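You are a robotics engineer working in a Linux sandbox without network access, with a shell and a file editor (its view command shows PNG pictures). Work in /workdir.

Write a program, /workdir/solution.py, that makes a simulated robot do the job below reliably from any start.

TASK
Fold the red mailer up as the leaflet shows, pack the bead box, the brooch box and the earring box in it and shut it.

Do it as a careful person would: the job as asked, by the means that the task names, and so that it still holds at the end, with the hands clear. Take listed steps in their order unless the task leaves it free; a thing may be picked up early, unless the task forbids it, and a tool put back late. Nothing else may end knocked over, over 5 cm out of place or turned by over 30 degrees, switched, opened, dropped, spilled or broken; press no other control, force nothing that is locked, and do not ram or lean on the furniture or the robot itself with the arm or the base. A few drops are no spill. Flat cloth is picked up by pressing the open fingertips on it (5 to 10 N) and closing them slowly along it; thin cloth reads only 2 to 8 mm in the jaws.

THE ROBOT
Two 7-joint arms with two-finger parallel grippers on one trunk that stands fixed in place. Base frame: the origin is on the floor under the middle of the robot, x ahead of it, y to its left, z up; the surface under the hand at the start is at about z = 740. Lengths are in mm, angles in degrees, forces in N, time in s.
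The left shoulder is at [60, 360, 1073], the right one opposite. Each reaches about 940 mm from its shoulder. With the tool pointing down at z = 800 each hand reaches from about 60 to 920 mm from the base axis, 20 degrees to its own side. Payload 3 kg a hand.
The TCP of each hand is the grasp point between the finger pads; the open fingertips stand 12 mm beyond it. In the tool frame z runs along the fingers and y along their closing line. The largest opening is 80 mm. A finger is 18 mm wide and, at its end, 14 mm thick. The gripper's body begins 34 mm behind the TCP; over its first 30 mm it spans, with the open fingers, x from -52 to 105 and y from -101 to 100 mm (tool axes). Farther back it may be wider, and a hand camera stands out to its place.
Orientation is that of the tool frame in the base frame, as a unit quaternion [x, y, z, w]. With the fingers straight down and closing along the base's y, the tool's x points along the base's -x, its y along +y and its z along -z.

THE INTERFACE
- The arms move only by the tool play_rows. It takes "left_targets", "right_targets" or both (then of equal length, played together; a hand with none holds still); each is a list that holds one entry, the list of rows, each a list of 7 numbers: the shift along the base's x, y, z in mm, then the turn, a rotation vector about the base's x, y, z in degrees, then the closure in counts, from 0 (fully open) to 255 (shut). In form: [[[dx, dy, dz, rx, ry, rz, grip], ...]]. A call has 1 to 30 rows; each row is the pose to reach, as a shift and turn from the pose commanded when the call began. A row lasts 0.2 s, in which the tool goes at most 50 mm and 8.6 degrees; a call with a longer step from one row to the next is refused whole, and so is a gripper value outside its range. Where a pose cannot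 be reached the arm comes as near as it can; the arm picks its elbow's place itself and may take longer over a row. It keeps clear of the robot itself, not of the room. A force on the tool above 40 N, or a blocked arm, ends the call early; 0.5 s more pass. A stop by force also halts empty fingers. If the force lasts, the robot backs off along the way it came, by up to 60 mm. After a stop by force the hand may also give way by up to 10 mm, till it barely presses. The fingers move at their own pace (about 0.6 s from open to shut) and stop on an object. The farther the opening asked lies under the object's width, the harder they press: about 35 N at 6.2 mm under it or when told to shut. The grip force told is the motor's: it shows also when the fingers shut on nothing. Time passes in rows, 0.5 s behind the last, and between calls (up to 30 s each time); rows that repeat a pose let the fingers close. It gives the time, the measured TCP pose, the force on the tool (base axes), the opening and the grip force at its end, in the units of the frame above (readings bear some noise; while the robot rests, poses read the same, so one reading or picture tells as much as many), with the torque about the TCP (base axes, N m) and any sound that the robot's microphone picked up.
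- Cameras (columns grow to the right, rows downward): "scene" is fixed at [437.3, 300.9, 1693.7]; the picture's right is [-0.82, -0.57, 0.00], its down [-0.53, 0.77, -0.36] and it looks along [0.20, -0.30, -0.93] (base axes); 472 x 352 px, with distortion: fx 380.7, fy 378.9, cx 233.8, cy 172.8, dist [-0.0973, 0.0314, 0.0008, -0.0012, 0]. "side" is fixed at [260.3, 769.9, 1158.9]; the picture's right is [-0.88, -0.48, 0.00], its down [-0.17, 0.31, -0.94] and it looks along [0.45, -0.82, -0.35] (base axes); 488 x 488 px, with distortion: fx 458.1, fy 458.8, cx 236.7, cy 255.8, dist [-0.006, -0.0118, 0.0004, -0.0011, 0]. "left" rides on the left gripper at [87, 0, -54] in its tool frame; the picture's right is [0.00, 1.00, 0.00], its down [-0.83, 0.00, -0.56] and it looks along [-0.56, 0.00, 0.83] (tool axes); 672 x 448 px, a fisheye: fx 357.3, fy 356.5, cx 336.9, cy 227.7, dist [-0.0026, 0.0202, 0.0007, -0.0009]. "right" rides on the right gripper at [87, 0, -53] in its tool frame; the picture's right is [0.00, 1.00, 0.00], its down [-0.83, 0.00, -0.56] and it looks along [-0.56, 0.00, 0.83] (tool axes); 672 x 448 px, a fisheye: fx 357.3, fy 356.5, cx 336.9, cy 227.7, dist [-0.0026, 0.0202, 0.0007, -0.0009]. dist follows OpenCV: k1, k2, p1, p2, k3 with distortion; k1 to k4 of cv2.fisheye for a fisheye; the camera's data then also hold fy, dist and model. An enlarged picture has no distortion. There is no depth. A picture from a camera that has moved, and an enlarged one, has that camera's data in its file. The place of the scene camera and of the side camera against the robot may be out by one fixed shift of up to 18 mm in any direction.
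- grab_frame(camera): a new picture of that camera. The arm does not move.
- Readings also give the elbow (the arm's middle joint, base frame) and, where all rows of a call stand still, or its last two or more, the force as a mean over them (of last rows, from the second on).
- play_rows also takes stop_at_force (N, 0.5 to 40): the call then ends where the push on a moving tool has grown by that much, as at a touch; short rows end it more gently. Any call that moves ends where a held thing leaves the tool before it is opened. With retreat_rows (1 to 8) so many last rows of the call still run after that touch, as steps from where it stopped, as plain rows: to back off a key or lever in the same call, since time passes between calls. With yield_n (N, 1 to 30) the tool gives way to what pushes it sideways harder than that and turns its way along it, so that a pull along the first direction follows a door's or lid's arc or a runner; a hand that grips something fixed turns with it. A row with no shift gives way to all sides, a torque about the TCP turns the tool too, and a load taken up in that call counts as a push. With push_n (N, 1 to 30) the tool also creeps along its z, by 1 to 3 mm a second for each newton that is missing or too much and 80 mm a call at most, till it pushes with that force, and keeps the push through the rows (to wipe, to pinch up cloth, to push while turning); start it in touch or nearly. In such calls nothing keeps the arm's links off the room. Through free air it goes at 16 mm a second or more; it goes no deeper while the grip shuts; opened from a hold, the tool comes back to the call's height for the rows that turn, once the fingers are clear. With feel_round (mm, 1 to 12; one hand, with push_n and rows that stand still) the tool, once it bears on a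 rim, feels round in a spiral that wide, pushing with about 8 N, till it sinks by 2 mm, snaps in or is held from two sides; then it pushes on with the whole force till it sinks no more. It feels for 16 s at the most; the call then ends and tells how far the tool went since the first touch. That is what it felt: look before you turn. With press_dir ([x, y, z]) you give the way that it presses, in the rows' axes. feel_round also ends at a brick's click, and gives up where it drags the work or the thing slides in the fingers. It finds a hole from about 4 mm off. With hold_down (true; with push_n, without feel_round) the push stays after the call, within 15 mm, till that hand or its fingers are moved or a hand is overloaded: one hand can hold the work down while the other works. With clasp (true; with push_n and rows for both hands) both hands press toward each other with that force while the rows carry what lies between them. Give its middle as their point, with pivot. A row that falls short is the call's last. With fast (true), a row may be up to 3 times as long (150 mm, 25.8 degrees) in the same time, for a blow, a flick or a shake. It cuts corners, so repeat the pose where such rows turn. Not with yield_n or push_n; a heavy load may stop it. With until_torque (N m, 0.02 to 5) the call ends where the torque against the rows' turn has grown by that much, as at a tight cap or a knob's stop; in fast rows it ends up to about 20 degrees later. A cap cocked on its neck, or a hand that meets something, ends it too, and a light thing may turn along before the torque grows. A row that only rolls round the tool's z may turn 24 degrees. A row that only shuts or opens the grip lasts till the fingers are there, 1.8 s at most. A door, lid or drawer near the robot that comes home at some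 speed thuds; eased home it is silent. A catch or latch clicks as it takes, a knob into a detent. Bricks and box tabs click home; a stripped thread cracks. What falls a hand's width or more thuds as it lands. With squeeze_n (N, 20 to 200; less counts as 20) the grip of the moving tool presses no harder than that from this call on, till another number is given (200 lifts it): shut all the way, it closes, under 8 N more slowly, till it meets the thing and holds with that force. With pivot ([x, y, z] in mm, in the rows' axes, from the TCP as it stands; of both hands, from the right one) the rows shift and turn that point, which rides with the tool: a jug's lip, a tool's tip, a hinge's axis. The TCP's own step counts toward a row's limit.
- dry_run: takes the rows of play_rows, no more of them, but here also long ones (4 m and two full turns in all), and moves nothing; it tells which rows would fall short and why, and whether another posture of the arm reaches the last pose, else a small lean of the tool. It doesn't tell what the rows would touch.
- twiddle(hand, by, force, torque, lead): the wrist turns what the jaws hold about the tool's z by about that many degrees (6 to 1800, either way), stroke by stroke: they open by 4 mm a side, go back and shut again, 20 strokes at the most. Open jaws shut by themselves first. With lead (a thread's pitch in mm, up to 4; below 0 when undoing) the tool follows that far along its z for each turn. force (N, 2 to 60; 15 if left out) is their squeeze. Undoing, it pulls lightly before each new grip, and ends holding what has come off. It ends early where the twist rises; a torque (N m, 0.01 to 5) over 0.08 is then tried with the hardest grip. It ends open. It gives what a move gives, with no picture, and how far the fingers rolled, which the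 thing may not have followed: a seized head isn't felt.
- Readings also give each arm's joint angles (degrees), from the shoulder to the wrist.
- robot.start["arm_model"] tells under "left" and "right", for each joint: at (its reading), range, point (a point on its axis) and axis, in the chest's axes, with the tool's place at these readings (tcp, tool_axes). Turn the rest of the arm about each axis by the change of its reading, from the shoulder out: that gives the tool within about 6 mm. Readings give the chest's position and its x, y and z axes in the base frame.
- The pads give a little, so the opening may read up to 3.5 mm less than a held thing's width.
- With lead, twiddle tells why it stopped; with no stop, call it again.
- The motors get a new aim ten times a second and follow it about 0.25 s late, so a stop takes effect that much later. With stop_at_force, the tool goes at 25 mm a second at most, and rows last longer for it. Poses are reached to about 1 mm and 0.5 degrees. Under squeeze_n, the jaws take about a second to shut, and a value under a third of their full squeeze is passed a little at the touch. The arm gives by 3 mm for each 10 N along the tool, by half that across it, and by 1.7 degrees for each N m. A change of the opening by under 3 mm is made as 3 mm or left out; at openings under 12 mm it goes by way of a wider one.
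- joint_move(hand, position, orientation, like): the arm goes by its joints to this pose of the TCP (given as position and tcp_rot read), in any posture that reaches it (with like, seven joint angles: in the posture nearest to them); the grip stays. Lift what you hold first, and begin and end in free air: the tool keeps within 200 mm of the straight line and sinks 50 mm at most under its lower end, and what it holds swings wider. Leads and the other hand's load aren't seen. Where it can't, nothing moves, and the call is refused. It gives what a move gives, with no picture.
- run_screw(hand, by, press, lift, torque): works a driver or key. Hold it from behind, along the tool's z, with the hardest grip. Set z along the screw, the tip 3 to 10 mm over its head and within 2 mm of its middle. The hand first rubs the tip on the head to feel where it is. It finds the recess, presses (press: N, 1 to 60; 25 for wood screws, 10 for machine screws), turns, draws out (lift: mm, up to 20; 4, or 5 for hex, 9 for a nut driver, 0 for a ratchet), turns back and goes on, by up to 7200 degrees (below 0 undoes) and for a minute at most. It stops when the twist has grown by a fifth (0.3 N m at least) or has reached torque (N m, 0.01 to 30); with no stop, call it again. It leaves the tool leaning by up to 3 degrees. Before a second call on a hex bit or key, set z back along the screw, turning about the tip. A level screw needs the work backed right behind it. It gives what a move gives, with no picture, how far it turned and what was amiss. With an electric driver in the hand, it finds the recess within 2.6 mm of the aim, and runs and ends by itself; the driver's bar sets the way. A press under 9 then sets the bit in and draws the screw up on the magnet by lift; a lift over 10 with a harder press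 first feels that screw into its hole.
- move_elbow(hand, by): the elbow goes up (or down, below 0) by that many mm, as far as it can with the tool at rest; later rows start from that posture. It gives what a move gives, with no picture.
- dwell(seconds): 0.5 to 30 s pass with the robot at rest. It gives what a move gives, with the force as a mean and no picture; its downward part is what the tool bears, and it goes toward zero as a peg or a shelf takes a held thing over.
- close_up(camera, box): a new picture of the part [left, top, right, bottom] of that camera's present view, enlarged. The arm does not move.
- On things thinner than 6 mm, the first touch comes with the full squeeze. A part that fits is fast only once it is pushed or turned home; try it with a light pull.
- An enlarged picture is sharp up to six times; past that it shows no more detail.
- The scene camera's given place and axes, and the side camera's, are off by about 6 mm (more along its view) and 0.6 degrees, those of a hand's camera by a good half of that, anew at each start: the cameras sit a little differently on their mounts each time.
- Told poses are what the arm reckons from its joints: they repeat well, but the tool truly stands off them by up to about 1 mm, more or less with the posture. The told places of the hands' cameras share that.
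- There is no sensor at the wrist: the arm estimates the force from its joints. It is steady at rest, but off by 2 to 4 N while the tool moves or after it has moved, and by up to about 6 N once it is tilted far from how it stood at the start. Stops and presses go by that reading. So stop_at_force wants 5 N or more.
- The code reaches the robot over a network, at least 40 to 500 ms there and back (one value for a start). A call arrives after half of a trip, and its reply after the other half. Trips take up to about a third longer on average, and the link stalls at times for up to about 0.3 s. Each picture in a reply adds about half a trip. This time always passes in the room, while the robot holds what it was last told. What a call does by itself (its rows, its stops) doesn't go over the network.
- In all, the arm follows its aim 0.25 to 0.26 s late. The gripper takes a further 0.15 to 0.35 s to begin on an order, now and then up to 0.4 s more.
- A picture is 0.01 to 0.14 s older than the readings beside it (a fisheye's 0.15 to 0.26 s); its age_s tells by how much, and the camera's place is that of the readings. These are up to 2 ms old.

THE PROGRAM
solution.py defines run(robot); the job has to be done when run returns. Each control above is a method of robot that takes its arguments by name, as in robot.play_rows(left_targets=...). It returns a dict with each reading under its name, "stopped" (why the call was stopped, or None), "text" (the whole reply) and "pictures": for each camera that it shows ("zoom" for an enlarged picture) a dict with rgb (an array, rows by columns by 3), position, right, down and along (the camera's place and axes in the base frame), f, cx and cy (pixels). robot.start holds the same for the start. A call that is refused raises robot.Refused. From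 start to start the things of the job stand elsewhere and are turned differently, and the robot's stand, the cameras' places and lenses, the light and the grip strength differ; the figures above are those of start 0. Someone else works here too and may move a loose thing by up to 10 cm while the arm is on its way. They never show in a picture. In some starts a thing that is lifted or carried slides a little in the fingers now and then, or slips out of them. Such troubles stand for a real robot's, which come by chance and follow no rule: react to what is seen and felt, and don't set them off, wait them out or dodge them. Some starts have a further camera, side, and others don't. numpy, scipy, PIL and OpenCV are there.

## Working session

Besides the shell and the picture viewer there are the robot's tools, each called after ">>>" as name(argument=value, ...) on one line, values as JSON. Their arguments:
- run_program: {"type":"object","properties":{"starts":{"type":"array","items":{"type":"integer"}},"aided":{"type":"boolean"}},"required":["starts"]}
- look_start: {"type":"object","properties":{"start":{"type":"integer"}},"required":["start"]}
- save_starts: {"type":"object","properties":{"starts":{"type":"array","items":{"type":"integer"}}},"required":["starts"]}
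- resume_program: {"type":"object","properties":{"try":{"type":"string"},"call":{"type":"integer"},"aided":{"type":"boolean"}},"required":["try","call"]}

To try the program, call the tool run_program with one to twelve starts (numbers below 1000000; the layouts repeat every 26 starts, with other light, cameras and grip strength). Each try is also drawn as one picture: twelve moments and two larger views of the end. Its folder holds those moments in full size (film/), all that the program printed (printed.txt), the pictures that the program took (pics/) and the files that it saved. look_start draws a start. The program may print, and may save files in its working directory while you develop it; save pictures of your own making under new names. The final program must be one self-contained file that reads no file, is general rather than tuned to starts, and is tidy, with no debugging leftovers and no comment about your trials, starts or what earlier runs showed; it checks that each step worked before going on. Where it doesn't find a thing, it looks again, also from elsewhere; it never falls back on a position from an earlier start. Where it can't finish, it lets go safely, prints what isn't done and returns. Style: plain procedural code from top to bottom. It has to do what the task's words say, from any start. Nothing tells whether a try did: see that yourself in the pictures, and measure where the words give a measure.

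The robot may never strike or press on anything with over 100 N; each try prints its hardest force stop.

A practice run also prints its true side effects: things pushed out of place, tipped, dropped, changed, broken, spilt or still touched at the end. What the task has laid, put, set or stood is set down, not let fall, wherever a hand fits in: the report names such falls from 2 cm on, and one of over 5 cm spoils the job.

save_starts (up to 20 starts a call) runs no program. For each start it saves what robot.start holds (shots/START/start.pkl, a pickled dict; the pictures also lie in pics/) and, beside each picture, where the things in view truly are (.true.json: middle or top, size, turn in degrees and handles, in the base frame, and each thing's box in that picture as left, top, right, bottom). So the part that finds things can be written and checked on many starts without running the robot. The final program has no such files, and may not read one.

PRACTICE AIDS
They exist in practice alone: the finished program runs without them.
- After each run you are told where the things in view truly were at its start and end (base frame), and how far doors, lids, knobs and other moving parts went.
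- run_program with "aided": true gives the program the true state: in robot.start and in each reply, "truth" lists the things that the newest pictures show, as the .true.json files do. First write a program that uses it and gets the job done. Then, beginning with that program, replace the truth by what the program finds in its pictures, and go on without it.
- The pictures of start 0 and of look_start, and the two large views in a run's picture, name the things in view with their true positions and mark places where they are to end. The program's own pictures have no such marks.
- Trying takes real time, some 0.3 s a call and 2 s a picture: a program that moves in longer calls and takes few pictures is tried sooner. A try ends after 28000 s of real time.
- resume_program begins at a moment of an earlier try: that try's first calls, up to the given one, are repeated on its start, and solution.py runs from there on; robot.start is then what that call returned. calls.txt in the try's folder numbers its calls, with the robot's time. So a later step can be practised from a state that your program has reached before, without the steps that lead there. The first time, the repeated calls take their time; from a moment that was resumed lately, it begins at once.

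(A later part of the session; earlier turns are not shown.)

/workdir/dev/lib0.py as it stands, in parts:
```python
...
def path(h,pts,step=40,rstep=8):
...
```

```bash
cd /workdir/runs; for s in 102 88; do echo == $s; sed -n '/^4 build/,$p' 033_start$s/log.txt | grep -v "^    seat .*g[0-9]*  $" | grep -v "left the tool" | cut -c1-190; done
```

```text
== 102
4 build_side_wall (1,) c158 t362
  look r  c161 t368 M0.4,0.0,0.1 Lfe=77 Lbe=77 Rfe=76 Rbe=78
       saw 0.89 err -0.1,0.2,-0.1 
  raise_flap c173 t400 M-0.2,1.3,0.2 F=90 B=75 Lfe=77 Lbe=77 Ro=46
  look r Ro c177 t407 M-0.7,1.2,0.3 F=90 B=75 Lfe=77 Lbe=77 Rfe=86 Rbe=79
       saw 0.86 err -0.3,0.0,-0.0 Rfe=82/86
  nudge_back_wall c180 t416 M0.1,-0.2,0.2 F=90 B=85 Lfe=77 Lbe=77 Rfe=85 Rbe=80
  roll_flap c192 t433 M0.0,0.3,0.4 F=90 B=82 Lfe=77 Lbe=77 Rfe=90 Rbe=90 Ro=90 Rt=83 Ri=60
  ! c233 t496 logged<astride stopped in row 1 (right hand): the force on the tool passed its limit at 40 N (the readings are from after the stop); the commanded pose is now the measured one
  seat c239 t506 M1.3,0.2,-0.0 F=90 B=83 Lfe=77 Lbe=76 Rfe=90 Rbe=89 Ro=90 Rt=70 Ri=106
  look r Ro c248 t522 M0.0,0.5,-0.1 Lfe=77 Lbe=76 Rt=50 Ri=65
       saw 0.85 err 0.9,0.2,-0.0 Ri=54/65
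  TROUBLE the right wall did not lock
  trouble c248 t522 M-0.9,-0.2,0.0 Lfe=77 Lbe=76 Rt=50 Ri=65
  recover
  look lr F,B,lid,tuck c261 t543 M-0.8,-0.4,0.0 Rfe=80 Rt=50 Ri=65
       saw 0.90 err 0.6,0.2,0.2 Rfe=76/80 Ri=54/65
  look r  c264 t548 M-0.3,-0.1,-0.0 F=83 B=83 Rfe=80 Rbe=80 Ro=50 Rt=50 Ri=65
       saw 0.85 err 0.6,0.2,0.1 Rbe=76/80 Ri=54/65
  roll_flap c277 t573 M-2.0,1.1,0.4 F=90 B=78 Lfe=77 Lbe=76 Rfe=89 Rbe=89 Ro=88 Rt=62 Ri=83
  ! c301 t608 logged<astride stopped in row 9 (right hand): the force on the tool passed its limit at 40 N (the readings are from after the stop); the commanded pose is now the measured one
  ! c310 t624 logged<astride heard: click
    seat [70.2, -13.1, 20.2] F[2, -9, 23] w39.3 g0 CLICK F=90 B=82 Rfe=90 Rbe=91 Ro=90 Rt=85 Ri=94
    seat [71.1, -14.7, 26.0] F[0, 0, -2] w39.3 g0 CLICK F=90 B=88 Rfe=89 Rbe=89 Ro=90 Rt=87 Ri=93
    seat [77.7, -13.7, 26.1] F[-1, 0, -1] w25.6 g0 CLICK F=90 B=88 Rfe=89 Rbe=89 Ro=90 Rt=86 Ri=93
    seat [83.1, -13.9, 26.1] F[-1, -1, 0] w14.7 g0 CLICK F=90 B=88 Rfe=89 Rbe=89 Ro=90 Rt=86 Ri=93
    seat [85.1, -14.6, 25.8] F[-5, -2, 0] w9.4 g16 CLICK F=90 B=88 Rfe=89 Rbe=89 Ro=90 Rt=86 Ri=94
    seat [85.9, -14.4, 26.1] F[-2, -1, 0] w12.6 g1 CLICK F=90 B=88 Rfe=89 Rbe=89 Ro=90 Rt=85 Ri=94
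    seat [84.6, -13.6, 19.7] F[1, -13, 32] w12.4 g0 CLICK F=90 B=88 Rfe=90 Rbe=90 Ro=90 Rt=92 Ri=87
  seat c316 t634 M-1.0,1.0,0.4 F=90 B=88 Lfe=77 Lbe=76 Rfe=90 Rbe=90 Ro=90 Rt=92 Ri=87
  look r Ro c325 t648 M-1.0,2.1,0.7 Lfe=77 Lbe=76 Rfe=89 Rt=92
       saw 0.90 err -2.4,2.3,-0.3 Rt=85/92
5 build_side_wall (-1,) c325 t648
  look l  c328 t652 M2.3,-3.2,0.3 F=90 Lfe=77 Rfe=89 Rbe=89 Ro=90 Rt=92 Ri=87
       saw 0.93 err -0.3,0.2,-0.3 Rt=85/92 Ri=95/87
  raise_flap c340 t681 M-0.6,0.9,-0.2 F=90 B=88 Rfe=89 Rbe=89 Ro=90 Rt=92 Ri=88
  look l Lo c344 t688 M-0.4,1.0,-0.3 F=90 B=88 Lfe=85 Lbe=84 Rfe=89 Rbe=89 Ro=90 Rt=92 Ri=88
       saw 0.90 err 2.2,1.1,-0.6 Rt=85/92 Ri=95/88
  roll_flap c355 t708 M-0.5,-0.9,0.7 F=90 Lfe=90 Lbe=90 Lo=90 Lt=99 Li=40 Rfe=89 Rbe=89 Ro=90 Rt=92 Ri=88
  ! c372 t733 logged<astride heard: click
    seat [-85.6, -14.3, 27.0] F[0, 0, 1] w13.3 g0 CLICK F=90 Lfe=89 Lbe=89 Lo=90 Lt=90 Li=89
    seat [-71.1, -14.1, 26.8] F[-1, 1, 2] w39.8 g0 CLICK F=90 Lfe=89 Lbe=89 Lo=90 Lt=90 Li=89
    seat [-70.0, -13.2, 19.2] F[-3, -4, 18] w40.0 g2 CLICK F=90 Lfe=90 Lbe=90 Lo=90 Lt=90 Li=89
    seat [-71.1, -14.5, 27.0] F[-1, 1, 2] w39.8 g1 CLICK F=90 Lfe=89 Lbe=89 Lo=90 Lt=90 Li=89
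    seat [-77.6, -14.1, 26.8] F[-1, 0, 2] w25.8 g0 CLICK F=90 Lfe=90 Lbe=90 Lo=90 Lt=90 Li=90
    seat [-83.4, -14.1, 26.5] F[-2, 1, 2] w14.8 g0 CLICK F=90 Lfe=89 Lbe=89 Lo=90 Lt=90 Li=90
    seat [-86.9, -14.1, 26.9] F[2, 0, 1] w9.4 g16 CLICK F=90 Lfe=89 Lbe=89 Lo=90 Lt=90 Li=91
    seat [-85.8, -14.3, 26.8] F[0, 1, 1] w12.4 g0 CLICK F=90 Lfe=89 Lbe=89 Lo=90 Lt=89 Li=90
    seat [-83.8, -12.7, 19.1] F[-7, -8, 27] w12.6 g0 CLICK F=90 Lfe=90 Lbe=90 Lo=90 Lt=92 Li=88
  seat c380 t746 M-0.5,-0.6,0.7 F=90 Lfe=90 Lbe=90 Lo=90 Lt=92 Li=88 Rfe=89 Rbe=89 Ro=90 Rt=92 Ri=88
  look l Lo c389 t761 M-1.5,-1.2,1.2 Lfe=89 Lt=92 Rfe=89 Rbe=89 Ro=90 Rt=91 Ri=88
       saw 0.91 err 0.7,0.7,-0.3 Lt=85/92 Rt=85/91 Ri=95/88
6 pack_box ('bead box',) c389 t761
  boxes ea:q0.94,3.5,-0.8,1 be:q1.00,0.9,0.5,-1
  boxes ea:q0.77,2.3,1.4,0 br:q0.98,0.2,2.6,-0 be:q0.97,-0.9,3.0,-0
  set_box_in c403 t791 M-0.7,-0.3,-0.2 F=90 B=89 Lfe=89 Lbe=89 Lo=90 Lt=92 Li=88 Rt=91
  area 2619.0 be:[-44.4, -6.6, 11.1]y-90 ea:[-282.6, 187.1, 14.1]y-34 br:[-319.6, 119.1, 14.1]y-29 M-0.7,-0.3,0.3 Lfe=89 Lbe=89 Lo=90 Lt=92 Li=88 Rfe=89 Ro=90 Rt=91 Ri=88
7 pack_box ('brooch box',) c407 t795
  boxes ea:q1.00,2.2,-0.3,0 br:q0.98,1.1,0.8,-0
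  boxes ea:q1.00,2.5,-1.2,1 br:q0.97,1.0,0.4,-0
  set_box_in c421 t822 M0.3,-0.2,-0.2 F=90 B=89 Lt=92 Rfe=89 Rbe=89 Ro=90 Rt=91 Ri=88
  area 5130.0 be:[-44.4, -6.6, 11.1]y-90 ea:[-282.6, 188.1, 14.1]y-34 br:[41.7, -4.1, 11.1]y0 M0.3,-0.6,0.3 Lfe=89 Lbe=89 Lo=90 Lt=92 Li=88 Rfe=89 Ro=90 Rt=91 Ri=88
8 pack_box ('earring box',) c425 t826
  boxes ea:q1.00,0.7,0.1,0
  boxes ea:q0.87,-3.4,0.6,0
  boxes ea:q1.00,-2.7,0.3,-0
  set_box_in c450 t881 M0.3,-0.3,0.1 F=90 B=89 Lfe=89 Lo=90 Lt=92 Li=88 Rt=91 Ri=88
  area 7479.0 be:[-44.4, -6.6, 11.1]y-90 ea:[-4.5, -3.6, 11.1]y-90 br:[41.7, -4.1, 11.1]y0 M0.3,-0.6,0.3 Lfe=89 Lbe=89 Lo=90 Lt=92 Li=88 Rfe=89 Ro=90 Rt=91 Ri=88
9 shut_mailer () c454 t886
  look l  c457 t889 M0.3,-0.6,0.3 Lfe=89 Lt=92 Rfe=89 Rbe=89 Ro=90 Rt=91 Ri=88
       saw 0.92 err 0.4,0.5,-0.2 Lt=85/92 Rt=85/91 Ri=95/88
  look l  c464 t902 M0.3,0.3,0.2 F=90 B=89 Lfe=89 Li=88 Rfe=89 Rbe=89 Ro=90 Rt=91 Ri=88
       saw 0.86 err 0.2,0.4,0.0 Li=95/88 Rt=85/91 Ri=95/88
  crease_tuck c472 t927 M-0.7,-0.2,-0.1 F=90 B=89 tuck=44 Rfe=89 Rbe=89 Ro=90 Rt=91 Ri=88
  fold_wing c479 t951 M-0.7,-0.2,-0.1 F=90 B=90 Lbe=89 Lt=91 Lw=98 Rfe=89 Rbe=89 Ro=90 Rt=91 Ri=88
  look l tuck,Lw c483 t957 M-0.7,-0.2,-0.1 F=90 B=90 Lfe=89 Li=88 Rfe=89 Rbe=89 Ro=90 Rt=91 Ri=88
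       saw 0.86 err 1.3,0.4,-0.3 Li=95/88 Rt=85/91 Ri=95/88
  press left load 24 unl 1 n3 [-80.3, 0.3, 73.8] F[-4, -1, 22] w56.2 g0
  look r lid c495 t981 M-0.6,-0.3,0.1 F=90 B=90 tuck=43 Lfe=90 Lbe=90 Lo=90 Lt=94 Li=85 Lw=98 Rt=91
       saw 0.77 err -0.5,0.7,-0.0 Lt=85/94 Li=95/85 Rt=85/91
  fold_wing c501 t1009 M0.7,0.0,0.5 F=90 B=90 Lfe=90 Lbe=90 Lo=90 Lt=94 Li=85 Lw=97 Rt=90 Rw=98
  look r Rw c506 t1017 M0.7,0.2,0.2 F=90 B=90 tuck=43 Lfe=90 Lbe=90 Lo=90 Lt=94 Li=85 Lw=97 Rw=98
       saw 0.76 err -0.7,0.8,0.2 Lt=85/94 Li=95/85
  lead_tuck_in c523 t1041 M1.4,2.7,-1.0 F=89 lid=81 tuck=66 Lfe=89 Lo=90 Lt=95 Li=85 Lw=97 Rfe=89 Rt=89 Rw=98
  press_lid_home c528 t1049 M1.7,2.2,-2.0 F=91 lid=52 tuck=54 Lfe=90 Lbe=90 Lo=90 Lt=95 Li=85 Lw=97 Rt=89 Rw=98
  look r lid c533 t1058 M1.7,2.2,-2.0 tuck=54 Lfe=90 Lbe=90 Lo=90 Lt=95 Li=85 Lw=97 Rfe=90 Rt=89 Rw=98
       saw 0.76 err -0.6,0.6,0.6 tuck=76/54 Lt=85/95 Li=95/85 Rt=85/89
  TROUBLE the lid does not stay shut
  trouble c534 t1063 M0.5,-0.3,-0.6 Lfe=90 Lo=90 Lt=95 Li=85 Lw=97 Rfe=90 Rbe=90 Ro=90 Rt=89 Ri=90 Rw=98
  recover
GUARD
  end c547 t1081 M0.2,-0.0,-0.6 Rt=89 Rw=98
cpu 45
== 88
4 build_side_wall (1,) c179 t410
  look r  c182 t416 M-0.7,0.1,0.1 Lfe=81 Lbe=79 Rfe=78 Rbe=81
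       saw 0.94 err -0.7,-0.5,-0.1 
  raise_flap c194 t448 M-1.5,0.3,0.0 F=90 B=76 Lfe=80 Lbe=79 Ro=46
  look r Ro c198 t455 M-1.4,0.1,-0.1 F=90 B=76 Lfe=80 Lbe=79 Rfe=85 Rbe=81
       saw 0.91 err -0.3,-0.1,0.2 
  nudge_back_wall c201 t465 M1.8,0.5,0.2 F=90 B=84 Lfe=80 Lbe=79 Rfe=85 Rbe=81
  roll_flap c213 t480 M0.5,0.6,0.1 F=90 B=82 Lfe=80 Lbe=79 Rfe=90 Rbe=90 Ro=90 Rt=82 Ri=59
  ! c229 t505 logged<astride heard: click
    seat [85.2, -14.1, 26.8] F[1, -1, -1] w13.2 g0 CLICK F=90 B=88 Rfe=89 Rbe=89 Ro=90 Rt=90 Ri=90
    seat [70.9, -14.0, 26.9] F[5, 0, -1] w39.9 g1 CLICK F=90 B=88 Rfe=90 Rbe=90 Ro=90 Rt=90 Ri=90
    seat [70.7, -13.3, 19.2] F[6, -8, 21] w40.2 g2 CLICK F=90 B=88 Rfe=90 Rbe=90 Ro=90 Rt=91 Ri=89
    seat [70.9, -13.9, 25.0] F[5, 0, -3] w40.0 g2 CLICK F=90 B=89 Rfe=90 Rbe=90 Ro=90 Rt=90 Ri=90
    seat [77.8, -14.0, 26.7] F[2, 0, -1] w25.9 g1 CLICK F=90 B=89 Rfe=90 Rbe=90 Ro=90 Rt=89 Ri=90
    seat [83.1, -14.1, 26.2] F[2, 0, -2] w15.3 g1 CLICK F=90 B=89 Rfe=90 Rbe=90 Ro=90 Rt=89 Ri=90
    seat [86.8, -14.1, 26.7] F[0, -1, -1] w9.4 g19 CLICK F=90 B=89 Rfe=90 Rbe=89 Ro=90 Rt=89 Ri=91
    seat [85.2, -13.5, 26.8] F[0, -1, -1] w13.4 g0 CLICK F=90 B=89 Rfe=89 Rbe=89 Ro=90 Rt=88 Ri=91
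    seat [84.6, -13.0, 19.2] F[3, -12, 34] w13.7 g1 CLICK F=90 B=89 Rfe=90 Rbe=90 Ro=90 Rt=93 Ri=87
  seat c237 t518 M0.9,0.3,0.2 F=90 B=89 Lfe=80 Lbe=79 Rfe=90 Rbe=90 Ro=90 Rt=93 Ri=87
  look r Ro c246 t532 M0.4,0.4,0.0 Lfe=80 Lbe=79 Rfe=89 Rt=93
       saw 0.89 err -0.5,-0.4,0.0 Rt=85/93
5 build_side_wall (-1,) c246 t532
  look l  c249 t537 M0.9,0.3,-0.0 F=90 Lfe=80 Rfe=89 Rbe=89 Ro=90 Rt=93 Ri=87
       saw 0.93 err 0.5,0.3,0.2 Rt=85/93 Ri=95/87
  raise_flap c261 t568 M-0.4,-0.8,0.2 F=90 B=88 Rfe=89 Rbe=89 Ro=90 Rt=93 Ri=87
  look l Lo c265 t575 M-0.1,-0.8,0.3 F=90 B=88 Lfe=86 Lbe=84 Rfe=89 Rbe=89 Ro=90 Rt=92 Ri=87
       saw 0.88 err 0.6,0.7,0.6 Rt=85/92 Ri=95/87
  roll_flap c276 t594 M-0.7,-0.6,-0.8 F=90 Lfe=90 Lbe=90 Lo=90 Lt=99 Li=41 Rfe=89 Rbe=89 Ro=90 Rt=92 Ri=87
  ! c292 t620 logged<astride heard: click
    seat [-85.1, -14.3, 27.4] F[1, -1, 1] w13.3 g0 CLICK F=90 Lfe=89 Lbe=89 Lo=90 Lt=90 Li=89
    seat [-70.1, -13.3, 27.2] F[1, 1, 1] w39.6 g0 CLICK F=90 Lfe=89 Lbe=89 Lo=90 Lt=90 Li=89
    seat [-69.5, -13.1, 20.2] F[-3, -7, 21] w40.0 g1 CLICK F=90 Lfe=90 Lbe=90 Lo=90 Lt=91 Li=89
    seat [-70.4, -14.4, 27.0] F[0, -1, 1] w39.6 g0 CLICK F=90 Lfe=89 Lbe=89 Lo=90 Lt=91 Li=89
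    seat [-77.2, -13.9, 27.4] F[0, -1, 3] w25.8 g0 CLICK F=90 Lfe=89 Lbe=89 Lo=90 Lt=90 Li=89
    seat [-82.8, -13.8, 27.3] F[1, 0, 2] w14.7 g0 CLICK F=90 Lfe=89 Lbe=89 Lo=90 Lt=90 Li=89
    seat [-86.2, -14.5, 27.7] F[3, 1, 2] w9.4 g18 CLICK F=90 Lfe=90 Lbe=89 Lo=90 Lt=90 Li=90
    seat [-85.1, -13.7, 27.5] F[1, 0, 2] w12.5 g0 CLICK F=90 Lfe=89 Lbe=89 Lo=90 Lt=90 Li=90
    seat [-83.7, -13.2, 19.9] F[-4, -9, 29] w12.5 g0 CLICK F=90 Lfe=90 Lbe=90 Lo=90 Lt=92 Li=87
  seat c300 t634 M-0.2,-0.6,-0.7 F=90 Lfe=90 Lbe=90 Lo=90 Lt=92 Li=87 Rfe=89 Rbe=89 Ro=90 Rt=92 Ri=87
  look l Lo c309 t648 M-0.6,-1.0,-0.1 Lfe=89 Lo=90 Lt=92 Rfe=89 Rbe=89 Ro=90 Rt=92 Ri=87
       saw 0.91 err 1.1,1.2,-0.2 Lt=85/92 Rt=85/92 Ri=95/87
6 pack_box ('bead box',) c309 t648
  boxes be:q0.95,0.9,-1.3,1 br:q1.00,0.2,-1.6,-0
  boxes be:q1.00,0.5,-1.1,0 br:q0.78,0.1,-1.3,-0 ea:q0.74,-0.9,-1.9,0
  set_box_in c323 t680 M-3.1,-0.8,-0.3 F=90 B=89 Lfe=89 Lbe=89 Lo=90 Lt=92 Li=88 Rt=92
  area 3087.0 be:[-47.1, -5.2, 10.9]y-90 ea:[-321.6, -29.0, 13.9]y6 br:[-336.2, 47.7, 13.9]y11 M-3.1,-0.9,-0.8 Lfe=89 Lbe=89 Lo=90 Lt=92 Li=88 Rfe=89 Ro=90 Rt=92
7 pack_box ('brooch box',) c327 t684
  boxes br:q0.98,1.1,-0.9,-0 ea:q1.00,0.7,-1.3,-0
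  boxes br:q0.95,1.4,-1.0,-0
  set_box_in c341 t710 M1.8,-0.9,-0.1 F=90 B=89 Lt=92 Rfe=89 Rbe=89 Ro=90 Rt=92 Ri=87
  area 5625.0 be:[-44.1, -5.1, 10.9]y-90 ea:[-321.6, -29.0, 13.9]y6 br:[42.0, -5.3, 10.9]y-1 M1.5,-1.1,0.2 Lfe=89 Lo=90 Lt=92 Li=88 Rfe=89 Ro=90 Rt=92 Ri=87
8 pack_box ('earring box',) c345 t715
  boxes ea:q1.00,1.2,-1.4,0
  boxes ea:q1.00,0.9,-1.6,0
  set_box_in c359 t741 M1.7,-0.8,0.1 F=90 B=89 Lfe=89 Lbe=89 Lo=90 Lt=92 Li=88 Rt=92
  area 7758.0 be:[-44.1, -5.1, 10.9]y-90 ea:[-6.0, -6.3, 10.9]y-90 br:[42.0, -5.3, 10.9]y-1 M1.5,-1.1,0.2 Lfe=89 Lo=90 Lt=92 Li=88 Rfe=89 Ro=90 Rt=92 Ri=87
9 shut_mailer () c363 t745
  look l  c366 t749 M1.5,-1.1,0.2 Lfe=89 Lo=90 Lt=92 Rfe=89 Rbe=89 Ro=90 Rt=92 Ri=87
       saw 0.91 err 1.2,0.9,-0.0 Lt=85/92 Rt=85/92 Ri=95/87
  look l  c373 t763 M-0.4,0.7,0.2 F=90 B=90 Lfe=89 Li=88 Rfe=89 Rbe=89 Ro=90 Rt=92 Ri=87
       saw 0.85 err 1.4,1.0,0.2 Li=95/88 Rt=85/92 Ri=95/87
  crease_tuck c381 t787 M-1.9,-0.9,-0.5 F=90 B=90 tuck=44 Rfe=89 Rbe=89 Ro=90 Rt=92 Ri=87
  fold_wing c388 t811 M-1.8,-1.1,-0.4 F=90 B=90 Lbe=89 Lo=90 Lt=91 Lw=98 Rfe=89 Rbe=89 Ro=90 Rt=91 Ri=88
  look l tuck,Lw c392 t818 M-1.9,-1.2,-0.4 F=90 B=90 Lfe=89 Li=88 Rfe=89 Rbe=89 Ro=90 Rt=91 Ri=88
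       saw 0.81 err 1.9,1.0,0.2 Li=95/88 Rt=85/91 Ri=95/88
  press left load 24 unl 2 n3 [-80.5, -0.3, 74.2] F[-3, -4, 24] w56.8 g0
  look r lid c404 t842 M-1.6,-0.6,0.1 F=90 B=90 tuck=44 Lfe=90 Lbe=90 Lo=90 Lt=94 Li=85 Lw=98 Rt=91
       saw 0.87 err -0.7,-0.3,-0.1 Lt=85/94 Li=95/85 Rt=85/91
  fold_wing c410 t870 M-2.7,6.2,4.0 F=90 B=90 Lfe=90 Lbe=90 Lo=90 Lt=95 Li=85 Lw=130 Rt=91 Rw=46
  look r Rw c415 t878 M-2.7,6.2,4.0 F=90 B=90 tuck=43 Lfe=90 Lbe=90 Lo=90 Lt=95 Li=85 Lw=127 Rt=91
       saw 0.86 err -0.9,-0.0,0.0 Lt=85/95 Li=95/85 Lw=98/127 Rt=85/91
  TROUBLE the right wing does not stay in
  trouble c415 t878 M0.9,0.0,-0.0 F=90 B=90 tuck=43 Lfe=90 Lbe=90 Lo=90 Lt=95 Li=85 Lw=127 Rt=91
  recover
  look lr F,B,lid,tuck c428 t904 M4.9,1.1,-2.2 Rt=91 Rw=46
       saw 0.91 err -0.2,0.5,0.3 Rt=85/91
  press left load 24 unl -1 n2 [-80.8, -0.4, 74.5] F[0, -3, 20] w56.0 g0
  look r lid c435 t920 M-0.0,-0.1,-0.3 F=90 B=90 tuck=43 Lfe=90 Lbe=90 Lo=90 Lt=94 Li=85 Lw=98 Rt=91
       saw 0.87 err -1.1,0.1,0.3 B=86/90 lid=6/0 Lt=85/94 Li=95/85 Rt=85/91
  fold_wing c441 t949 M0.7,2.5,1.5 F=90 B=90 Lfe=90 Lbe=90 Lo=90 Lt=95 Li=84 Lw=98 Rt=90 Rw=95
  look r Rw c445 t956 M0.7,2.5,1.5 F=90 B=90 tuck=43 Lfe=90 Lbe=90 Lo=90 Lt=95 Li=84 Lw=98 Rw=95
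       saw 0.88 err -1.0,0.0,0.0 Lt=85/95 Li=95/84
  lead_tuck_in c462 t982 M0.9,1.5,-0.7 F=89 lid=82 tuck=66 Lfe=89 Lo=90 Lt=95 Li=85 Lw=98 Rfe=89 Rt=89 Rw=94
  press_lid_home c467 t991 M0.6,1.8,-0.7 F=91 lid=52 tuck=54 Lfe=90 Lbe=90 Lo=90 Lt=94 Li=85 Lw=98 Rt=89 Rw=94
  look r lid c472 t1001 M0.9,2.0,-0.7 lid=52 tuck=54 Lfe=90 Lbe=90 Lo=90 Lt=94 Li=85 Lw=98 Rt=89 Rw=94
       saw 0.82 err -1.1,-0.3,-0.1 tuck=84/54 Lt=85/94 Li=95/85 Rt=85/89
  TROUBLE the lid does not stay shut
  trouble c473 t1005 M0.9,-0.0,0.1 Lfe=90 Lo=90 Lt=94 Lw=98 Rfe=90 Rbe=90 Ro=90 Rt=89 Ri=90 Rw=94
  recover
  look lr F,B,lid,tuck c489 t1030 M0.9,0.3,0.1 Rt=89 Rw=94
       saw 0.90 err -0.0,-0.0,-0.3 Rt=85/89
  press left load 24 unl 3 n3 [-80.9, 0.7, 74.3] F[-1, -5, 24] w56.0 g0
  look r lid c497 t1046 M0.1,-0.4,-0.2 F=91 B=91 lid=52 tuck=54 Lfe=90 Lbe=90 Lo=90 Lt=94 Li=85 Lw=98 Rw=94
       saw 0.87 err -1.3,0.3,0.3 tuck=58/54 Lt=85/94 Li=95/85
  lead_tuck_in c513 t1070 M1.6,0.8,-0.1 F=90 B=91 lid=82 tuck=97 Lfe=89 Lo=90 Lt=94 Li=85 Lw=98 Rt=89 Rw=94
  press_lid_home c518 t1078 M1.5,2.0,0.2 F=90 lid=90 tuck=90 Lfe=89 Lbe=90 Lo=90 Lt=94 Li=85 Lw=98 Rt=89 Rw=94
GUARD
  end c521 t1084 M1.3,1.8,0.2 F=90 B=91 lid=90 tuck=90 Lfe=89 Lt=94 Li=85 Lw=98 Rfe=89 Rt=89 Rw=94
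cpu 49
```

```bash
cd /workdir/dev; cat loc.py | cut -c1-260
```

```text
"""the final-style program on the local stand-in, with truth in place of pictures"""
import sim,sys,pickle,re,numpy as np,time
g={}; exec(''.join(open(f'/workdir/src/{f}.py').read() for f in('p1','p2','p3','p4')),g); globals().update(g)
def tname(n): return 'red mailer '+{'front':'front wall','back':'back wall','tuck':'tuck flap'}.get(n,re.sub(r'(left|right) wall$',r'\1 outer wall',n).replace(' wing',' lid wing'))
exec('AB={'+open('/workdir/dev/w0.py').read().split('AB={')[1].split('DEV={')[0])
R={}; REC=[]; STAGE=['']
def truth(): return {t['name']:t for t in R['r'].reply()['truth']}
def state(tag):
    T=truth(); m=T['red mailer']; print(f"{tag} t{latest['clock']:.0f} M{np.round(in_mailer(m['centre'])).astype(int).tolist()} y{m['yaw']:.0f} "+' '.join(f"{AB[n]}={T[tname(n)]['now']:.0f}" for n in CREASES if abs(T[tname(n)]['now'])>3.5),flush=True)
def sync():
    T=truth(); m=T['red mailer']; known.update(x=m['centre'][0],y=m['centre'][1],yaw=m['yaw'],**{n:T[tname(n)]['now'] for n in CREASES})
def photograph(side,pose,high=150): travel(side,pose,pose,pose,high=high,rough=True); aim[side]=(*measured(side),80)
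def look(side,*names,**k): g['view_mailer'](side); state('  look '+','.join(names)); sync()
def find_boxes(v):
    r=R['r']; o={}
    for i,n in enumerate(R['boxes']):
        b=r.d.body(f'box{i}'); p=b.xpos*1000; M=b.xmat.reshape(3,3)
        if np.abs(in_mailer(p)[:2]).max()>95: o[n]=dict(name=n,x=p[0],y=p[1],z=p[2]+5,yaw=np.degrees(np.arctan2(M[1,0],M[0,0])))
    return o
def area_inside():
    photograph(LEFT, tips(vec(-20, -15, 165), *from_top(-10), 80), high=170); park(LEFT); print('  ',[np.round(in_mailer(R['r'].d.body(f'box{i}').xpos*1000),1).tolist() for i in range(len(R['boxes']))]); return 2000*(3-len(find_boxes(0)))
g.update(photograph=photograph,look=look,look_afresh=sync,find_boxes=find_boxes,area_inside=area_inside)
class Rob(sim.Robot):
    def reply(s,*a):
        r=sim.Robot.reply(s,*a); r.setdefault('left_grasp_force',30); return r
    def play_rows(s,stop_at_force=None,**k):
        if stop_at_force:
            key=next(iter(k)); h=key[:-8]; rows=np.array(k[key][0]); f0=s.force(h); prev=np.zeros(7)
            for i,row in enumerate(rows):
                d=row-prev; d[6]=row[6]; prev=row; r=sim.Robot.play_rows(s,**{key:[[d]]})
                if np.linalg.norm(s.force(h)-f0)>stop_at_force:
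                    s.cmd[h]=(s.d.body(h).xpos*1000,s.cmd[h][1]); s.aim(h,*s.cmd[h]); s.run(0.2); return s.reply(f'stopped in row {i+1} touch')
            return r
        r=sim.Robot.play_rows(s,**k)
        if r['text']!='clock': print('   !',sys._getframe(2).f_code.co_name,sys._getframe(3).f_code.co_name,r['text'].replace('\n',' ')[:200])
        return r
at0=g['as_targets']
def as_targets(side,rows):
    f=sys._getframe(2); names=[]
    while f: names.append(f.f_code.co_name); f=f.f_back
    for p,a,w in rows: REC.append((STAGE[0],[n for n in names if n not in('travel','photograph','jaws')][0],side,in_mailer(p),mailer_frame()[1].T@a,in_mailer(aim[-side][0]),mailer_frame()[1].T@aim[-side][1]))
    return at0(side,rows)
g['as_targets']=as_targets
def setup(c,yaw,work,bx=(),ik=True):
    R['boxes']=[b[0] for b in bx]; R['r']=r=Rob(c,yaw,ik=ik,boxes=[(b[1],b[2],BOX_SIZE[b[0]]) for b in bx]); begin(r); sync(); known.update(dict.fromkeys(('to things','to edge','to cloth'),np.full(MAP_X.shape,200,np.float32)),workplace=vec(*work)); boxes.updat
    move(RIGHT,(vec(400,-560,1050),DOWN,80)); move(LEFT,(vec(470,330,1070),DOWN,80)); return r
def do(code):
    STAGE[0]=code; print(code,flush=True)
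    try: exec(code,g)
    except g['Trouble'] as t: print('TROUBLE',t)
STEPS=['start_folding()','stand_ends_up(RIGHT)','stand_ends_up(LEFT)','build_side_wall(RIGHT)','build_side_wall(LEFT)',"pack_box('bead box')","pack_box('brooch box')","pack_box('earring box')",'prepare_lid()','shut_mailer()']
def keep(f): pickle.dump((R['r'].state(),dict(known),dict(aim),dict(boxes)),open(f,'wb'))
def back(f):
    x,k,a,b=pickle.load(open(f,'rb')); R['r'].restore(x); known.update(k); aim.update(a); boxes.clear(); boxes.update(b); latest.update(R['r'].start)
BX=[('bead box',(564,173),173),('brooch box',(580,250),168),('earring box',(596,326),164)]
if __name__=='__main__':
    r=setup((593,-130),-87,(570,-180,-95),BX); a,b=map(int,sys.argv[1:3])
    if a: back(f'st{a}.pkl')
    for i in range(a,b): do(STEPS[i]); keep(f'st{i+1}.pkl')
    if a==0 and b==10: pickle.dump(REC,open('rec2.pkl','wb'))
```

```bash
cd /workdir/dev; cat sim.py | cut -c1-250; ls ../runs/033_start88/pics | tail -30; ls ../runs/033_start88/film
```

```text
"""rough stand-in for the robot and the mailer, for trying paths"""
import numpy as np, mujoco, cv2, pickle, copy
from scipy.spatial.transform import Rotation as Rot
from scipy.spatial import ConvexHull
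import kin
A=np.array; T=2.7
def mir(P): return [(-u,v) for u,v in P]
def rect(u0,u1,v0,v1): return [(u0,v0),(u1,v0),(u1,v1),(u0,v1)]
PAN=[('base',None,None,None,rect(-87,87,-50.3,50.3),0),
 ('front wall','base',(0,-51.5),(-1,0),rect(-84,84,-114.5,-52.8),170),
 ('back wall','base',(0,51.5),(1,0),rect(-84,84,52.8,113.3),170),
 ('lid','back wall',(0,114.6),(1,0),rect(-77,77,115.9,213),154),
 ('tuck flap','lid',(0,214),(1,0),[(-73.5,215.3),(73.5,215.3),(73.5,252),(69,264),(57,271),(-57,271),(-69,264),(-73.5,252)],147)]
ear=[(86.3,54.8),(128,54.8),(132.5,59),(132.5,97.7),(106.5,111.2),(86.3,112.7)]
wing=[(78.3,118),(92,122),(106,130),(118,143),(127,160),(131,175),(132,190),(78.3,210)]
for s,n in((1,'right'),(-1,'left')):
    f=(lambda P:P) if s>0 else mir; ax=(0,-s)
    PAN+=[(n+' front ear','front wall',(85*s,-83),ax,f([(u,-v) for u,v in ear]),58),(n+' back ear','back wall',(85*s,83),ax,f(ear),58),
      (n+' outer wall','base',(88.3*s,0),ax,f(rect(89.6,150.5,-53,53)),106),(n+' wall top',n+' outer wall',(151.3*s,0),ax,f(rect(152,157.5,-49,49)),100),
      (n+' inner wall',n+' wall top',(158.2*s,0),ax,f([(159,-49),(219.3,-46),(219.3,46),(159,49)]),98),(n+' lid wing','lid',(77*s,164),ax,f(wing),92)]
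def box(x0,x1,y0,y1,z0,z1): return [(x,y,z) for x in(x0,x1) for y in(y0,y1) for z in(z0,z1)]
def cyl(r,z0,z1): return [(r*np.cos(a),r*np.sin(a),z) for a in np.arange(12)*np.pi/6 for z in(z0,z1)]
HAND={'body':box(-22,22,-101,101,-34,-40)+box(-31,31,-100,100,-45,-100),'blk':box(-52,-28,-19,19,-43,-85),
 'cam':[(87+a*0.83+b*0.56,y,-54+a*0.56-b*0.83) for a in(-14,14) for b in(0,26) for y in(-15,15)],
 'rod':box(30,36,-4,4,-100,-108)+box(88,94,-4,4,-66,-74),'wrist':cyl(50,-100,-290)}
FING=[(x,y,z) for x,z in((-9,9.5),(9,9.5),(-6.5,12),(6.5,12)) for y in(0,14)]+box(-9,9,0,1,-6,-5)+box(-10.5,10.5,8,25,-25,-40)
from scipy.spatial import cKDTree
CLOUD=[];CN=[]
for n,P in HAND.items():
    P=A(P,float); hl=ConvexHull(P); rg=np.random.default_rng(0)
    for t in hl.simplices:
        ar=np.linalg.norm(np.cross(P[t[1]]-P[t[0]],P[t[2]]-P[t[0]]))/2
        Q=np.vstack([P[t[:1]],rg.dirichlet([1,1,1],int(ar/150)+1)@P[t]]); CLOUD+=list(Q); CN+=[n]*len(Q)
CLOUD=A(CLOUD)
def vs(P): return ' '.join(f'{c/1000:.5f}' for p in P for c in p)
class Refused(Exception): pass
class Robot:
    Refused=Refused
    def __init__(s,c=(575,-190),yaw=-95,mu=1.0,k=0.22,setf=0.55,peak=0.55,ik=False,boxes=()):
        s.k=k; s.setf=setf; s.peak=peak; s.ik=ik; s.shots=[]; s.worst={}
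        assets=''; s.mesh={}
        def mesh(n,P,extra=''):
            nonlocal assets; assets+=f'<mesh name="{n}" vertex="{vs(P)}"/>'; s.mesh[n]=A(P,float); return f'<geom name="{n}" type="mesh" mesh="{n}" {extra}/>'
        def body(p):
            n,par,piv,ax,P,L=p; area=ConvexHull(P).volume
            x=f'<body name="{n}"'+(f' pos="{c[0]/1000} {c[1]/1000} {(740+T/2)/1000}" euler="0 0 {yaw}"><freejoint/>' if par is None else
              f'><joint name="{n}" pos="{piv[0]/1000} {piv[1]/1000} 0" axis="{ax[0]} {ax[1]} 0" stiffness="{k*5.73*L/170}" damping="{0.006*L/170}" frictionloss="{0.008*L/170}" armature="2e-5" range="-60 178"/>')
            x+=mesh(n,[(u,v,z) for u,v in P for z in(-T/2,T/2)],f'mass="{area*0.5e-6}"')
            return x+''.join(body(q) for q in PAN if q[1]==n)+'</body>'
        w=body(PAN[0])
        for h in('left','right'):
            ct=f'contype="2" conaffinity="1" friction="{mu}"'
            w+=f'<body name="{h}0" gravcomp="1"><inertial pos="0 0 0" mass="0.5" diaginertia=".003 .003 .003"/>'+''.join(f'<joint name="{h}{i}" type="slide" axis="{a}" stiffness="6700" damping="130"/>' for i,a in enumerate(('1 0 0','0 1 0','0 0 1')))
            w+=f'<joint name="{h}b" type="ball" stiffness="34" damping="0.7"/><body name="{h}" gravcomp="1"><inertial pos="0 0 0" mass="0.5" diaginertia=".003 .003 .003"/><joint name="{h}z" type="slide" axis="0 0 1" stiffness="6700" damping="130"/>'
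            w+=''.join(mesh(h+' '+n,P,ct) for n,P in HAND.items())
            for sg in(1,-1): w+=f'<body name="{h}f{sg}" gravcomp="1"><joint name="{h}f{sg}" type="slide" axis="0 {sg} 0" damping="60" armature="0.2"/>'+mesh(f'{h} finger{sg}',[(x,y*sg,z) for x,y,z in FING],ct+' mass="0.05"')+''.join(f'<geom name="{h}
            w+='</body></body>'
        for i,(p,a,sz) in enumerate(boxes):
            w+=f'<body name="box{i}" pos="{p[0]/1000} {p[1]/1000} 0.748" euler="0 0 {a}"><freejoint/>'+mesh(f'box{i}',box(-sz[0]/2,sz[0]/2,-sz[1]/2,sz[1]/2,-8,8),'mass="0.025"')+'</body>'
        act=''.join(f'<position joint="{h}f1" kp="22000" forcerange="-70 70"/>' for h in('left','right'))
        eq=''.join(f'<joint joint1="{h}f1" joint2="{h}f-1" solref="0.002 1"/>' for h in('left','right'))
        xml=f'''<mujoco><option timestep="0.001" integrator="implicitfast" cone="elliptic" impratio="30"><flag multiccd="enable"/></option>
        <default><geom friction="{min(mu,0.6)}" solref="0.003 1" solimp="0.97 0.995 0.001"/></default><asset>{assets}</asset>
        <worldbody><geom name="table" type="plane" size="2 2 .1" pos="0 0 0.74"/>{w}</worldbody><equality>{eq}</equality><actuator>{act}</actuator></mujoco>'''
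        s.m=m=mujoco.MjModel.from_xml_string(xml); s.d=mujoco.MjData(m)
        s.hq=A([m.joint(p[0]).qposadr[0] for p in PAN[1:]]); s.names=[p[0] for p in PAN[1:]]; s.top=np.zeros(len(s.hq)); s.rest=s.top*0; s.locked={}; s.hj=A([m.joint(p[0]).id for p in PAN[1:]]); s.My=A([p[5] for p in PAN[1:]])*k/170
        s.cmd={'left':(A([533.9,313.6,991.7]),Rot.from_quat([0,1,0,0])),'right':(A([555.,-180.8,995.8]),Rot.from_quat([0,1,0,0]))}
        s.w={'left':80.,'right':80.}; s.wt=dict(s.w); s.q={h:A(kin.AM[h]['at'],float) for h in s.w}
        for h in s.cmd:
            s.aim(h,*s.cmd[h]); a=m.joint(h+'0').qposadr[0]; s.d.qpos[a:a+7]=m.qpos_spring[a:a+7]; s.d.qpos[a+8:a+10]=0.04
        s.d.ctrl[:]=0.04; s.notes=[]; s.run(0.2); s.start=s.reply()
    def aim(s,h,p,R):
        a=s.m.joint(h+'0').qposadr[0]; q=R.as_quat(); s.m.qpos_spring[a:a+3]=p/1000; s.m.qpos_spring[a+3:a+7]=q[[3,0,1,2]]
    def law(s):
        t=np.degrees(s.top); t2=np.maximum(t,17); now=np.degrees(s.d.qpos[s.hq])
        s.rest=np.maximum(s.rest,0.5*np.maximum(0,t-7)); s.rest+=np.maximum(0,0.6*(now-4)-s.rest)*(t>14)*0.005/3.5
        s.m.qpos_spring[s.hq]=np.radians(s.rest)
        s.m.jnt_stiffness[s.hj]=s.My*(1+s.peak*np.exp(-(t2-17)/30))/np.radians(t2-s.setf*(t2-7))
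    def force(s,h):
        a=s.m.joint(h+'0').qposadr[0]; v=s.m.joint(h+'0').dofadr[0]
        return 6700*(s.d.qpos[a:a+3]-s.m.qpos_spring[a:a+3])+130*s.d.qvel[v:v+3]
    def run(s,t,f=None):
        n=int(round(t/0.005)); m,d=s.m,s.d
        for i in range(n):
            if f: f((i+1)/n)
            for j,h in enumerate(('left','right')):
                s.w[h]+=np.clip(s.wt[h]-s.w[h],-0.65,0.65); d.ctrl[j]=s.w[h]/2000
            mujoco.mj_step(m,d,5)
            s.top=np.maximum(s.top,d.qpos[s.hq]); s.law()
            for side in('left','right'):
                ii=[s.names.index(side+n) for n in(' outer wall',' wall top',' inner wall')]; a=np.degrees(d.qpos[s.hq[ii]])
                if not getattr(s,'nolock',0) and side not in s.locked and a[0]>84 and a.sum()>265: s.locked[side]=ii; s.notes.append('click '+side)
                if side in s.locked:
                    m.qpos_spring[s.hq[ii]]=np.pi/2
                    for k in ii: m.jnt_stiffness[m.joint(s.names[k]).id]=3
        for i in range(d.ncon):
            c=d.contact[i]; a,b=m.geom(c.geom1).name,m.geom(c.geom2).name
            if any(k in a+b for k in(' body',' blk',' cam',' rod',' wrist')):
                F=np.zeros(6); mujoco.mj_contactForce(m,d,i,F); k=a+'/'+b
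                if F[0]>0.05: s.worst[k]=max(s.worst.get(k,0),round(F[0],1))
    def gap(s):
        Q=[CLOUD@s.d.body(h).xmat.reshape(3,3).T+s.d.body(h).xpos*1000 for h in('left','right')]
        d,j=cKDTree(Q[0]).query(Q[1],distance_upper_bound=40); i=d.argmin()
        return (d[i]/1000,CN[j[i]],CN[i]) if np.isfinite(d[i]) else (1,)
    def reply(s,stopped=None):
        m,d=s.m,s.d; r={'clock':round(d.time,1),'stopped':stopped,'pictures':{}}
        for h in s.cmd:
            b=d.body(h); r[h+'_position']=b.xpos*1000; r[h+'_tcp_rot']=b.xquat[[1,2,3,0]].copy(); r[h+'_ft_force']=s.force(h)
            r[h+'_grip_width']=float(d.joint(h+'f1').qpos[0]+d.joint(h+'f-1').qpos[0])*1000
        b=d.body('base'); R=b.xmat.reshape(3,3)
        r['truth']=[{'name':'red mailer','centre':b.xpos*1000,'yaw':np.degrees(np.arctan2(R[1,0],R[0,0])),'tilt':int(round(np.degrees(np.arccos(min(1,R[2,2])))))}]
        r['truth']+=[{'name':'red mailer '+n,'now':np.degrees(d.qpos[q]),'pivot':d.joint(n).xanchor*1000} for n,q in zip(s.names,s.hq)]
        if s.worst: s.notes.append('hit '+str({k:float(v) for k,v in s.worst.items()})); s.worst={}
        r['text']='\n'.join(s.notes+([stopped] if stopped else [])) or 'clock'; s.notes=[]
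        return r
    def play_rows(s,left_targets=None,right_targets=None,**kw):
        rows={h:A(v[0]) for h,v in(('left',left_targets),('right',right_targets)) if v}; c0=dict(s.cmd); stop=None; bad={}; near=(1,)
        for i in range(len(next(iter(rows.values())))):
            old=dict(s.cmd); dr={}
            for h,v in rows.items():
                if 'push_n' in kw: z=A(kw.get('press_dir',old[h][1].as_matrix()[:,2]),float); c0[h]=(c0[h][0]+z*np.clip(0.15*(kw['push_n']+s.force(h)@z),-3,3),c0[h][1])
                s.cmd[h]=(c0[h][0]+v[i,:3],Rot.from_rotvec(v[i,3:6],degrees=True)*c0[h][1]); s.wt[h]=80*(1-v[i,6]/255)
                dr[h]=(s.cmd[h][1]*old[h][1].inv()).as_rotvec()
                if np.linalg.norm(s.cmd[h][0]-old[h][0])>50.01 or np.linalg.norm(dr[h])>np.radians(24.1): raise Refused('long row')
                if s.ik:
                    s.q[h],e,er,pts=kin.ik(h,s.cmd[h][0],s.cmd[h][1].as_matrix(),s.q[h],10)
                    if e>3 or er>2 or pts[5][2]<800: bad[h]=(round(e),round(er),np.round(s.q[h]).astype(int).tolist(),int(pts[5][2]))
            qs={h:(Rot.from_rotvec(np.outer(np.arange(1,41)/40,dr[h]))*old[h][1]).as_quat()[:,[3,0,1,2]] for h in rows}
            ad={h:s.m.joint(h+'0').qposadr[0] for h in rows}
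            def f(t):
                for h in rows:
                    a=ad[h]; s.m.qpos_spring[a:a+3]=(old[h][0]+t*(s.cmd[h][0]-old[h][0]))/1000; s.m.qpos_spring[a+3:a+7]=qs[h][int(round(t*40))-1]
            s.run(0.2,f); near=min(near,s.gap()) if i%2==0 else near
            for h in s.cmd:
                if np.linalg.norm(s.force(h))>45: stop=f'force {h} row {i} {np.round(s.force(h))}'
            if stop:
                for h in s.cmd: s.cmd[h]=(s.d.body(h).xpos*1000,s.cmd[h][1]); s.aim(h,*s.cmd[h])
                break
        if bad: s.notes.append(f'IK {bad}')
        if near[0]<0.03: s.notes.append(f'hands near {near[0]*1000:.0f} {near[1:]}')
        s.run(0.5); return s.reply(stop)
    def dwell(s,seconds): s.run(seconds); return s.reply()
    def preset(s,d):
        for n,a in d.items():
            i=s.names.index(n); s.top[i]=np.radians(a); s.rest[i]=0.6*(a-4); s.law(); s.d.qpos[s.hq[i]]=s.m.qpos_spring[s.hq[i]]
        s.run(0.3); s.start=s.reply()
    def state(s): return copy.deepcopy((s.d.qpos,s.m.qpos_spring,s.m.jnt_stiffness,s.top,s.rest,s.locked,s.cmd,s.w,s.wt,s.q))
    def restore(s,x):
        s.d.qpos[:],s.m.qpos_spring[:],s.m.jnt_stiffness[:],s.top,s.rest,s.locked,s.cmd,s.w,s.wt,s.q=copy.deepcopy(x); s.d.qvel[:]=0; s.run(0.1); s.start=s.reply()
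    def shot(s,tag,views=((-50,28),),focus=(0,20,60),k=0.85,n=360):
        b=s.d.body('base'); Rb=b.xmat.reshape(3,3); yaw=np.degrees(np.arctan2(Rb[1,0],Rb[0,0])); Rm=Rot.from_euler('z',yaw,degrees=True).as_matrix(); c=A([*b.xpos[:2]*1000,740])+Rm@A(focus,float)
        for az,el in views:
            a,e=np.radians(az),np.radians(el); eye=Rm@A([np.cos(a)*np.cos(e),np.sin(a)*np.cos(e),np.sin(e)]); rt=Rm@A([-np.sin(a),np.cos(a),0]); up=np.cross(eye,rt)
            im=np.full((n,n,3),225,np.uint8); zb=np.full((n,n),-1e9); X,Y=np.meshgrid(np.arange(n),np.arange(n))
            for name,P in s.mesh.items():
                bb=s.d.body(s.m.geom(name).bodyid[0]); Q=(P@bb.xmat.reshape(3,3).T+bb.xpos*1000-c)@A([rt,-up,eye]).T*k+[n/2,n/2,0]; hull=ConvexHull(Q)
                col=A((60,60,200) if name in s.names or name=='base' else (60,160,60) if name.startswith('box') else (90,90,90) if 'finger' in name or 'cam' in name or 'blk' in name else (220,190,150) if 'left' in name else (170,220,220))
                for tri,eq in zip(hull.simplices,hull.equations):
                    if eq[2]<0.02: continue
                    mk=np.zeros((n,n),np.uint8); cv2.fillConvexPoly(mk,np.round(Q[tri,:2]*8).astype(np.int32),1,shift=3); mk=mk>0
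                    z=np.minimum(-(eq[0]*X[mk]+eq[1]*Y[mk]+eq[3])/eq[2],Q[tri,2].max()); ok=z>zb[mk]; yy,xx=Y[mk][ok],X[mk][ok]; zb[yy,xx]=z[ok]
                    im[yy,xx]=col*(0.62+0.38*(eq[:3]@[-0.45,-0.7,0.55]))
            cv2.putText(im,tag,(4,14),0,0.5,(0,0,0),1); s.shots.append(im)
    def sheet(s,f='/workdir/v/s.png',per=4):
        I=s.shots+[s.shots[0]*0]*(-len(s.shots)%per); cv2.imwrite(f,np.vstack([np.hstack(I[i:i+per]) for i in range(0,len(I),per)]))
def load(*files):
    g={}
    for f in files: exec(open('/workdir/dev/'+f).read(),g)
    g['log']=print; g['snap']=lambda *a,**k:None; g['cams']=lambda r:None
    return g
496_right.json
496_right.png
497_zoom.json
497_zoom.png
515_zoom.json
515_zoom.png
520_zoom.json
520_zoom.png
524_right.json
524_right.png
525_zoom.json
525_zoom.png
527_zoom.json
527_zoom.png
537_left.json
537_left.png
540_right.json
540_right.png
542_zoom.json
542_zoom.png
549_right.json
549_right.png
550_zoom.json
550_zoom.png
568_zoom.json
568_zoom.png
573_zoom.json
573_zoom.png
575_zoom.json
575_zoom.png
00_0s.png
01_40s.png
02_83s.png
03_126s.png
04_181s.png
05_265s.png
06_332s.png
07_471s.png
08_648s.png
09_808s.png
10_946s.png
11_1084s.png
```

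```bash
cd /workdir/dev; ls ../runs/033_start88/pics | grep zoom.png | tail -14 | tr '\n' ' '; ls ../runs/033_start102/pics | grep zoom.png | tail -8| tr '\n' ' '; ls ../runs/033_start81/pics | grep zoom.png | tail -8| tr '\n' ' '; python - <<'E'
import cv2,numpy as np,glob
def z(r,n): 
    im=cv2.imread(f'/workdir/runs/033_start{r}/pics/{n}'); im=cv2.resize(im,(420,420),interpolation=cv2.INTER_AREA); cv2.putText(im,f'{r} {n}',(4,14),0,0.5,(0,255,255)); return im
import os
L=lambda r:[os.path.basename(f) for f in sorted(glob.glob(f'/workdir/runs/033_start{r}/pics/*zoom.png'))]
a=L(88); b=L(102); c=L(81)
I=[z(88,n) for n in (a[-16],a[-15],a[-8])]+[z(88,a[-3]),z(102,b[-5]),z(81,c[-4])]
cv2.imwrite('/workdir/v/a.png',np.vstack([np.hstack(I[:3]),np.hstack(I[3:])]))
E
```

```text
466_zoom.png 479_zoom.png 486_zoom.png 494_zoom.png 497_zoom.png 515_zoom.png 520_zoom.png 525_zoom.png 527_zoom.png 542_zoom.png 550_zoom.png 568_zoom.png 573_zoom.png 575_zoom.png 545_zoom.png 552_zoom.png 556_zoom.png 575_zoom.png 580_zoom.png 584_zoom.png 586_zoom.png 599_zoom.png 438_zoom.png 451_zoom.png 459_zoom.png 463_zoom.png 480_zoom.png 485_zoom.png 490_zoom.png 492_zoom.png 
```

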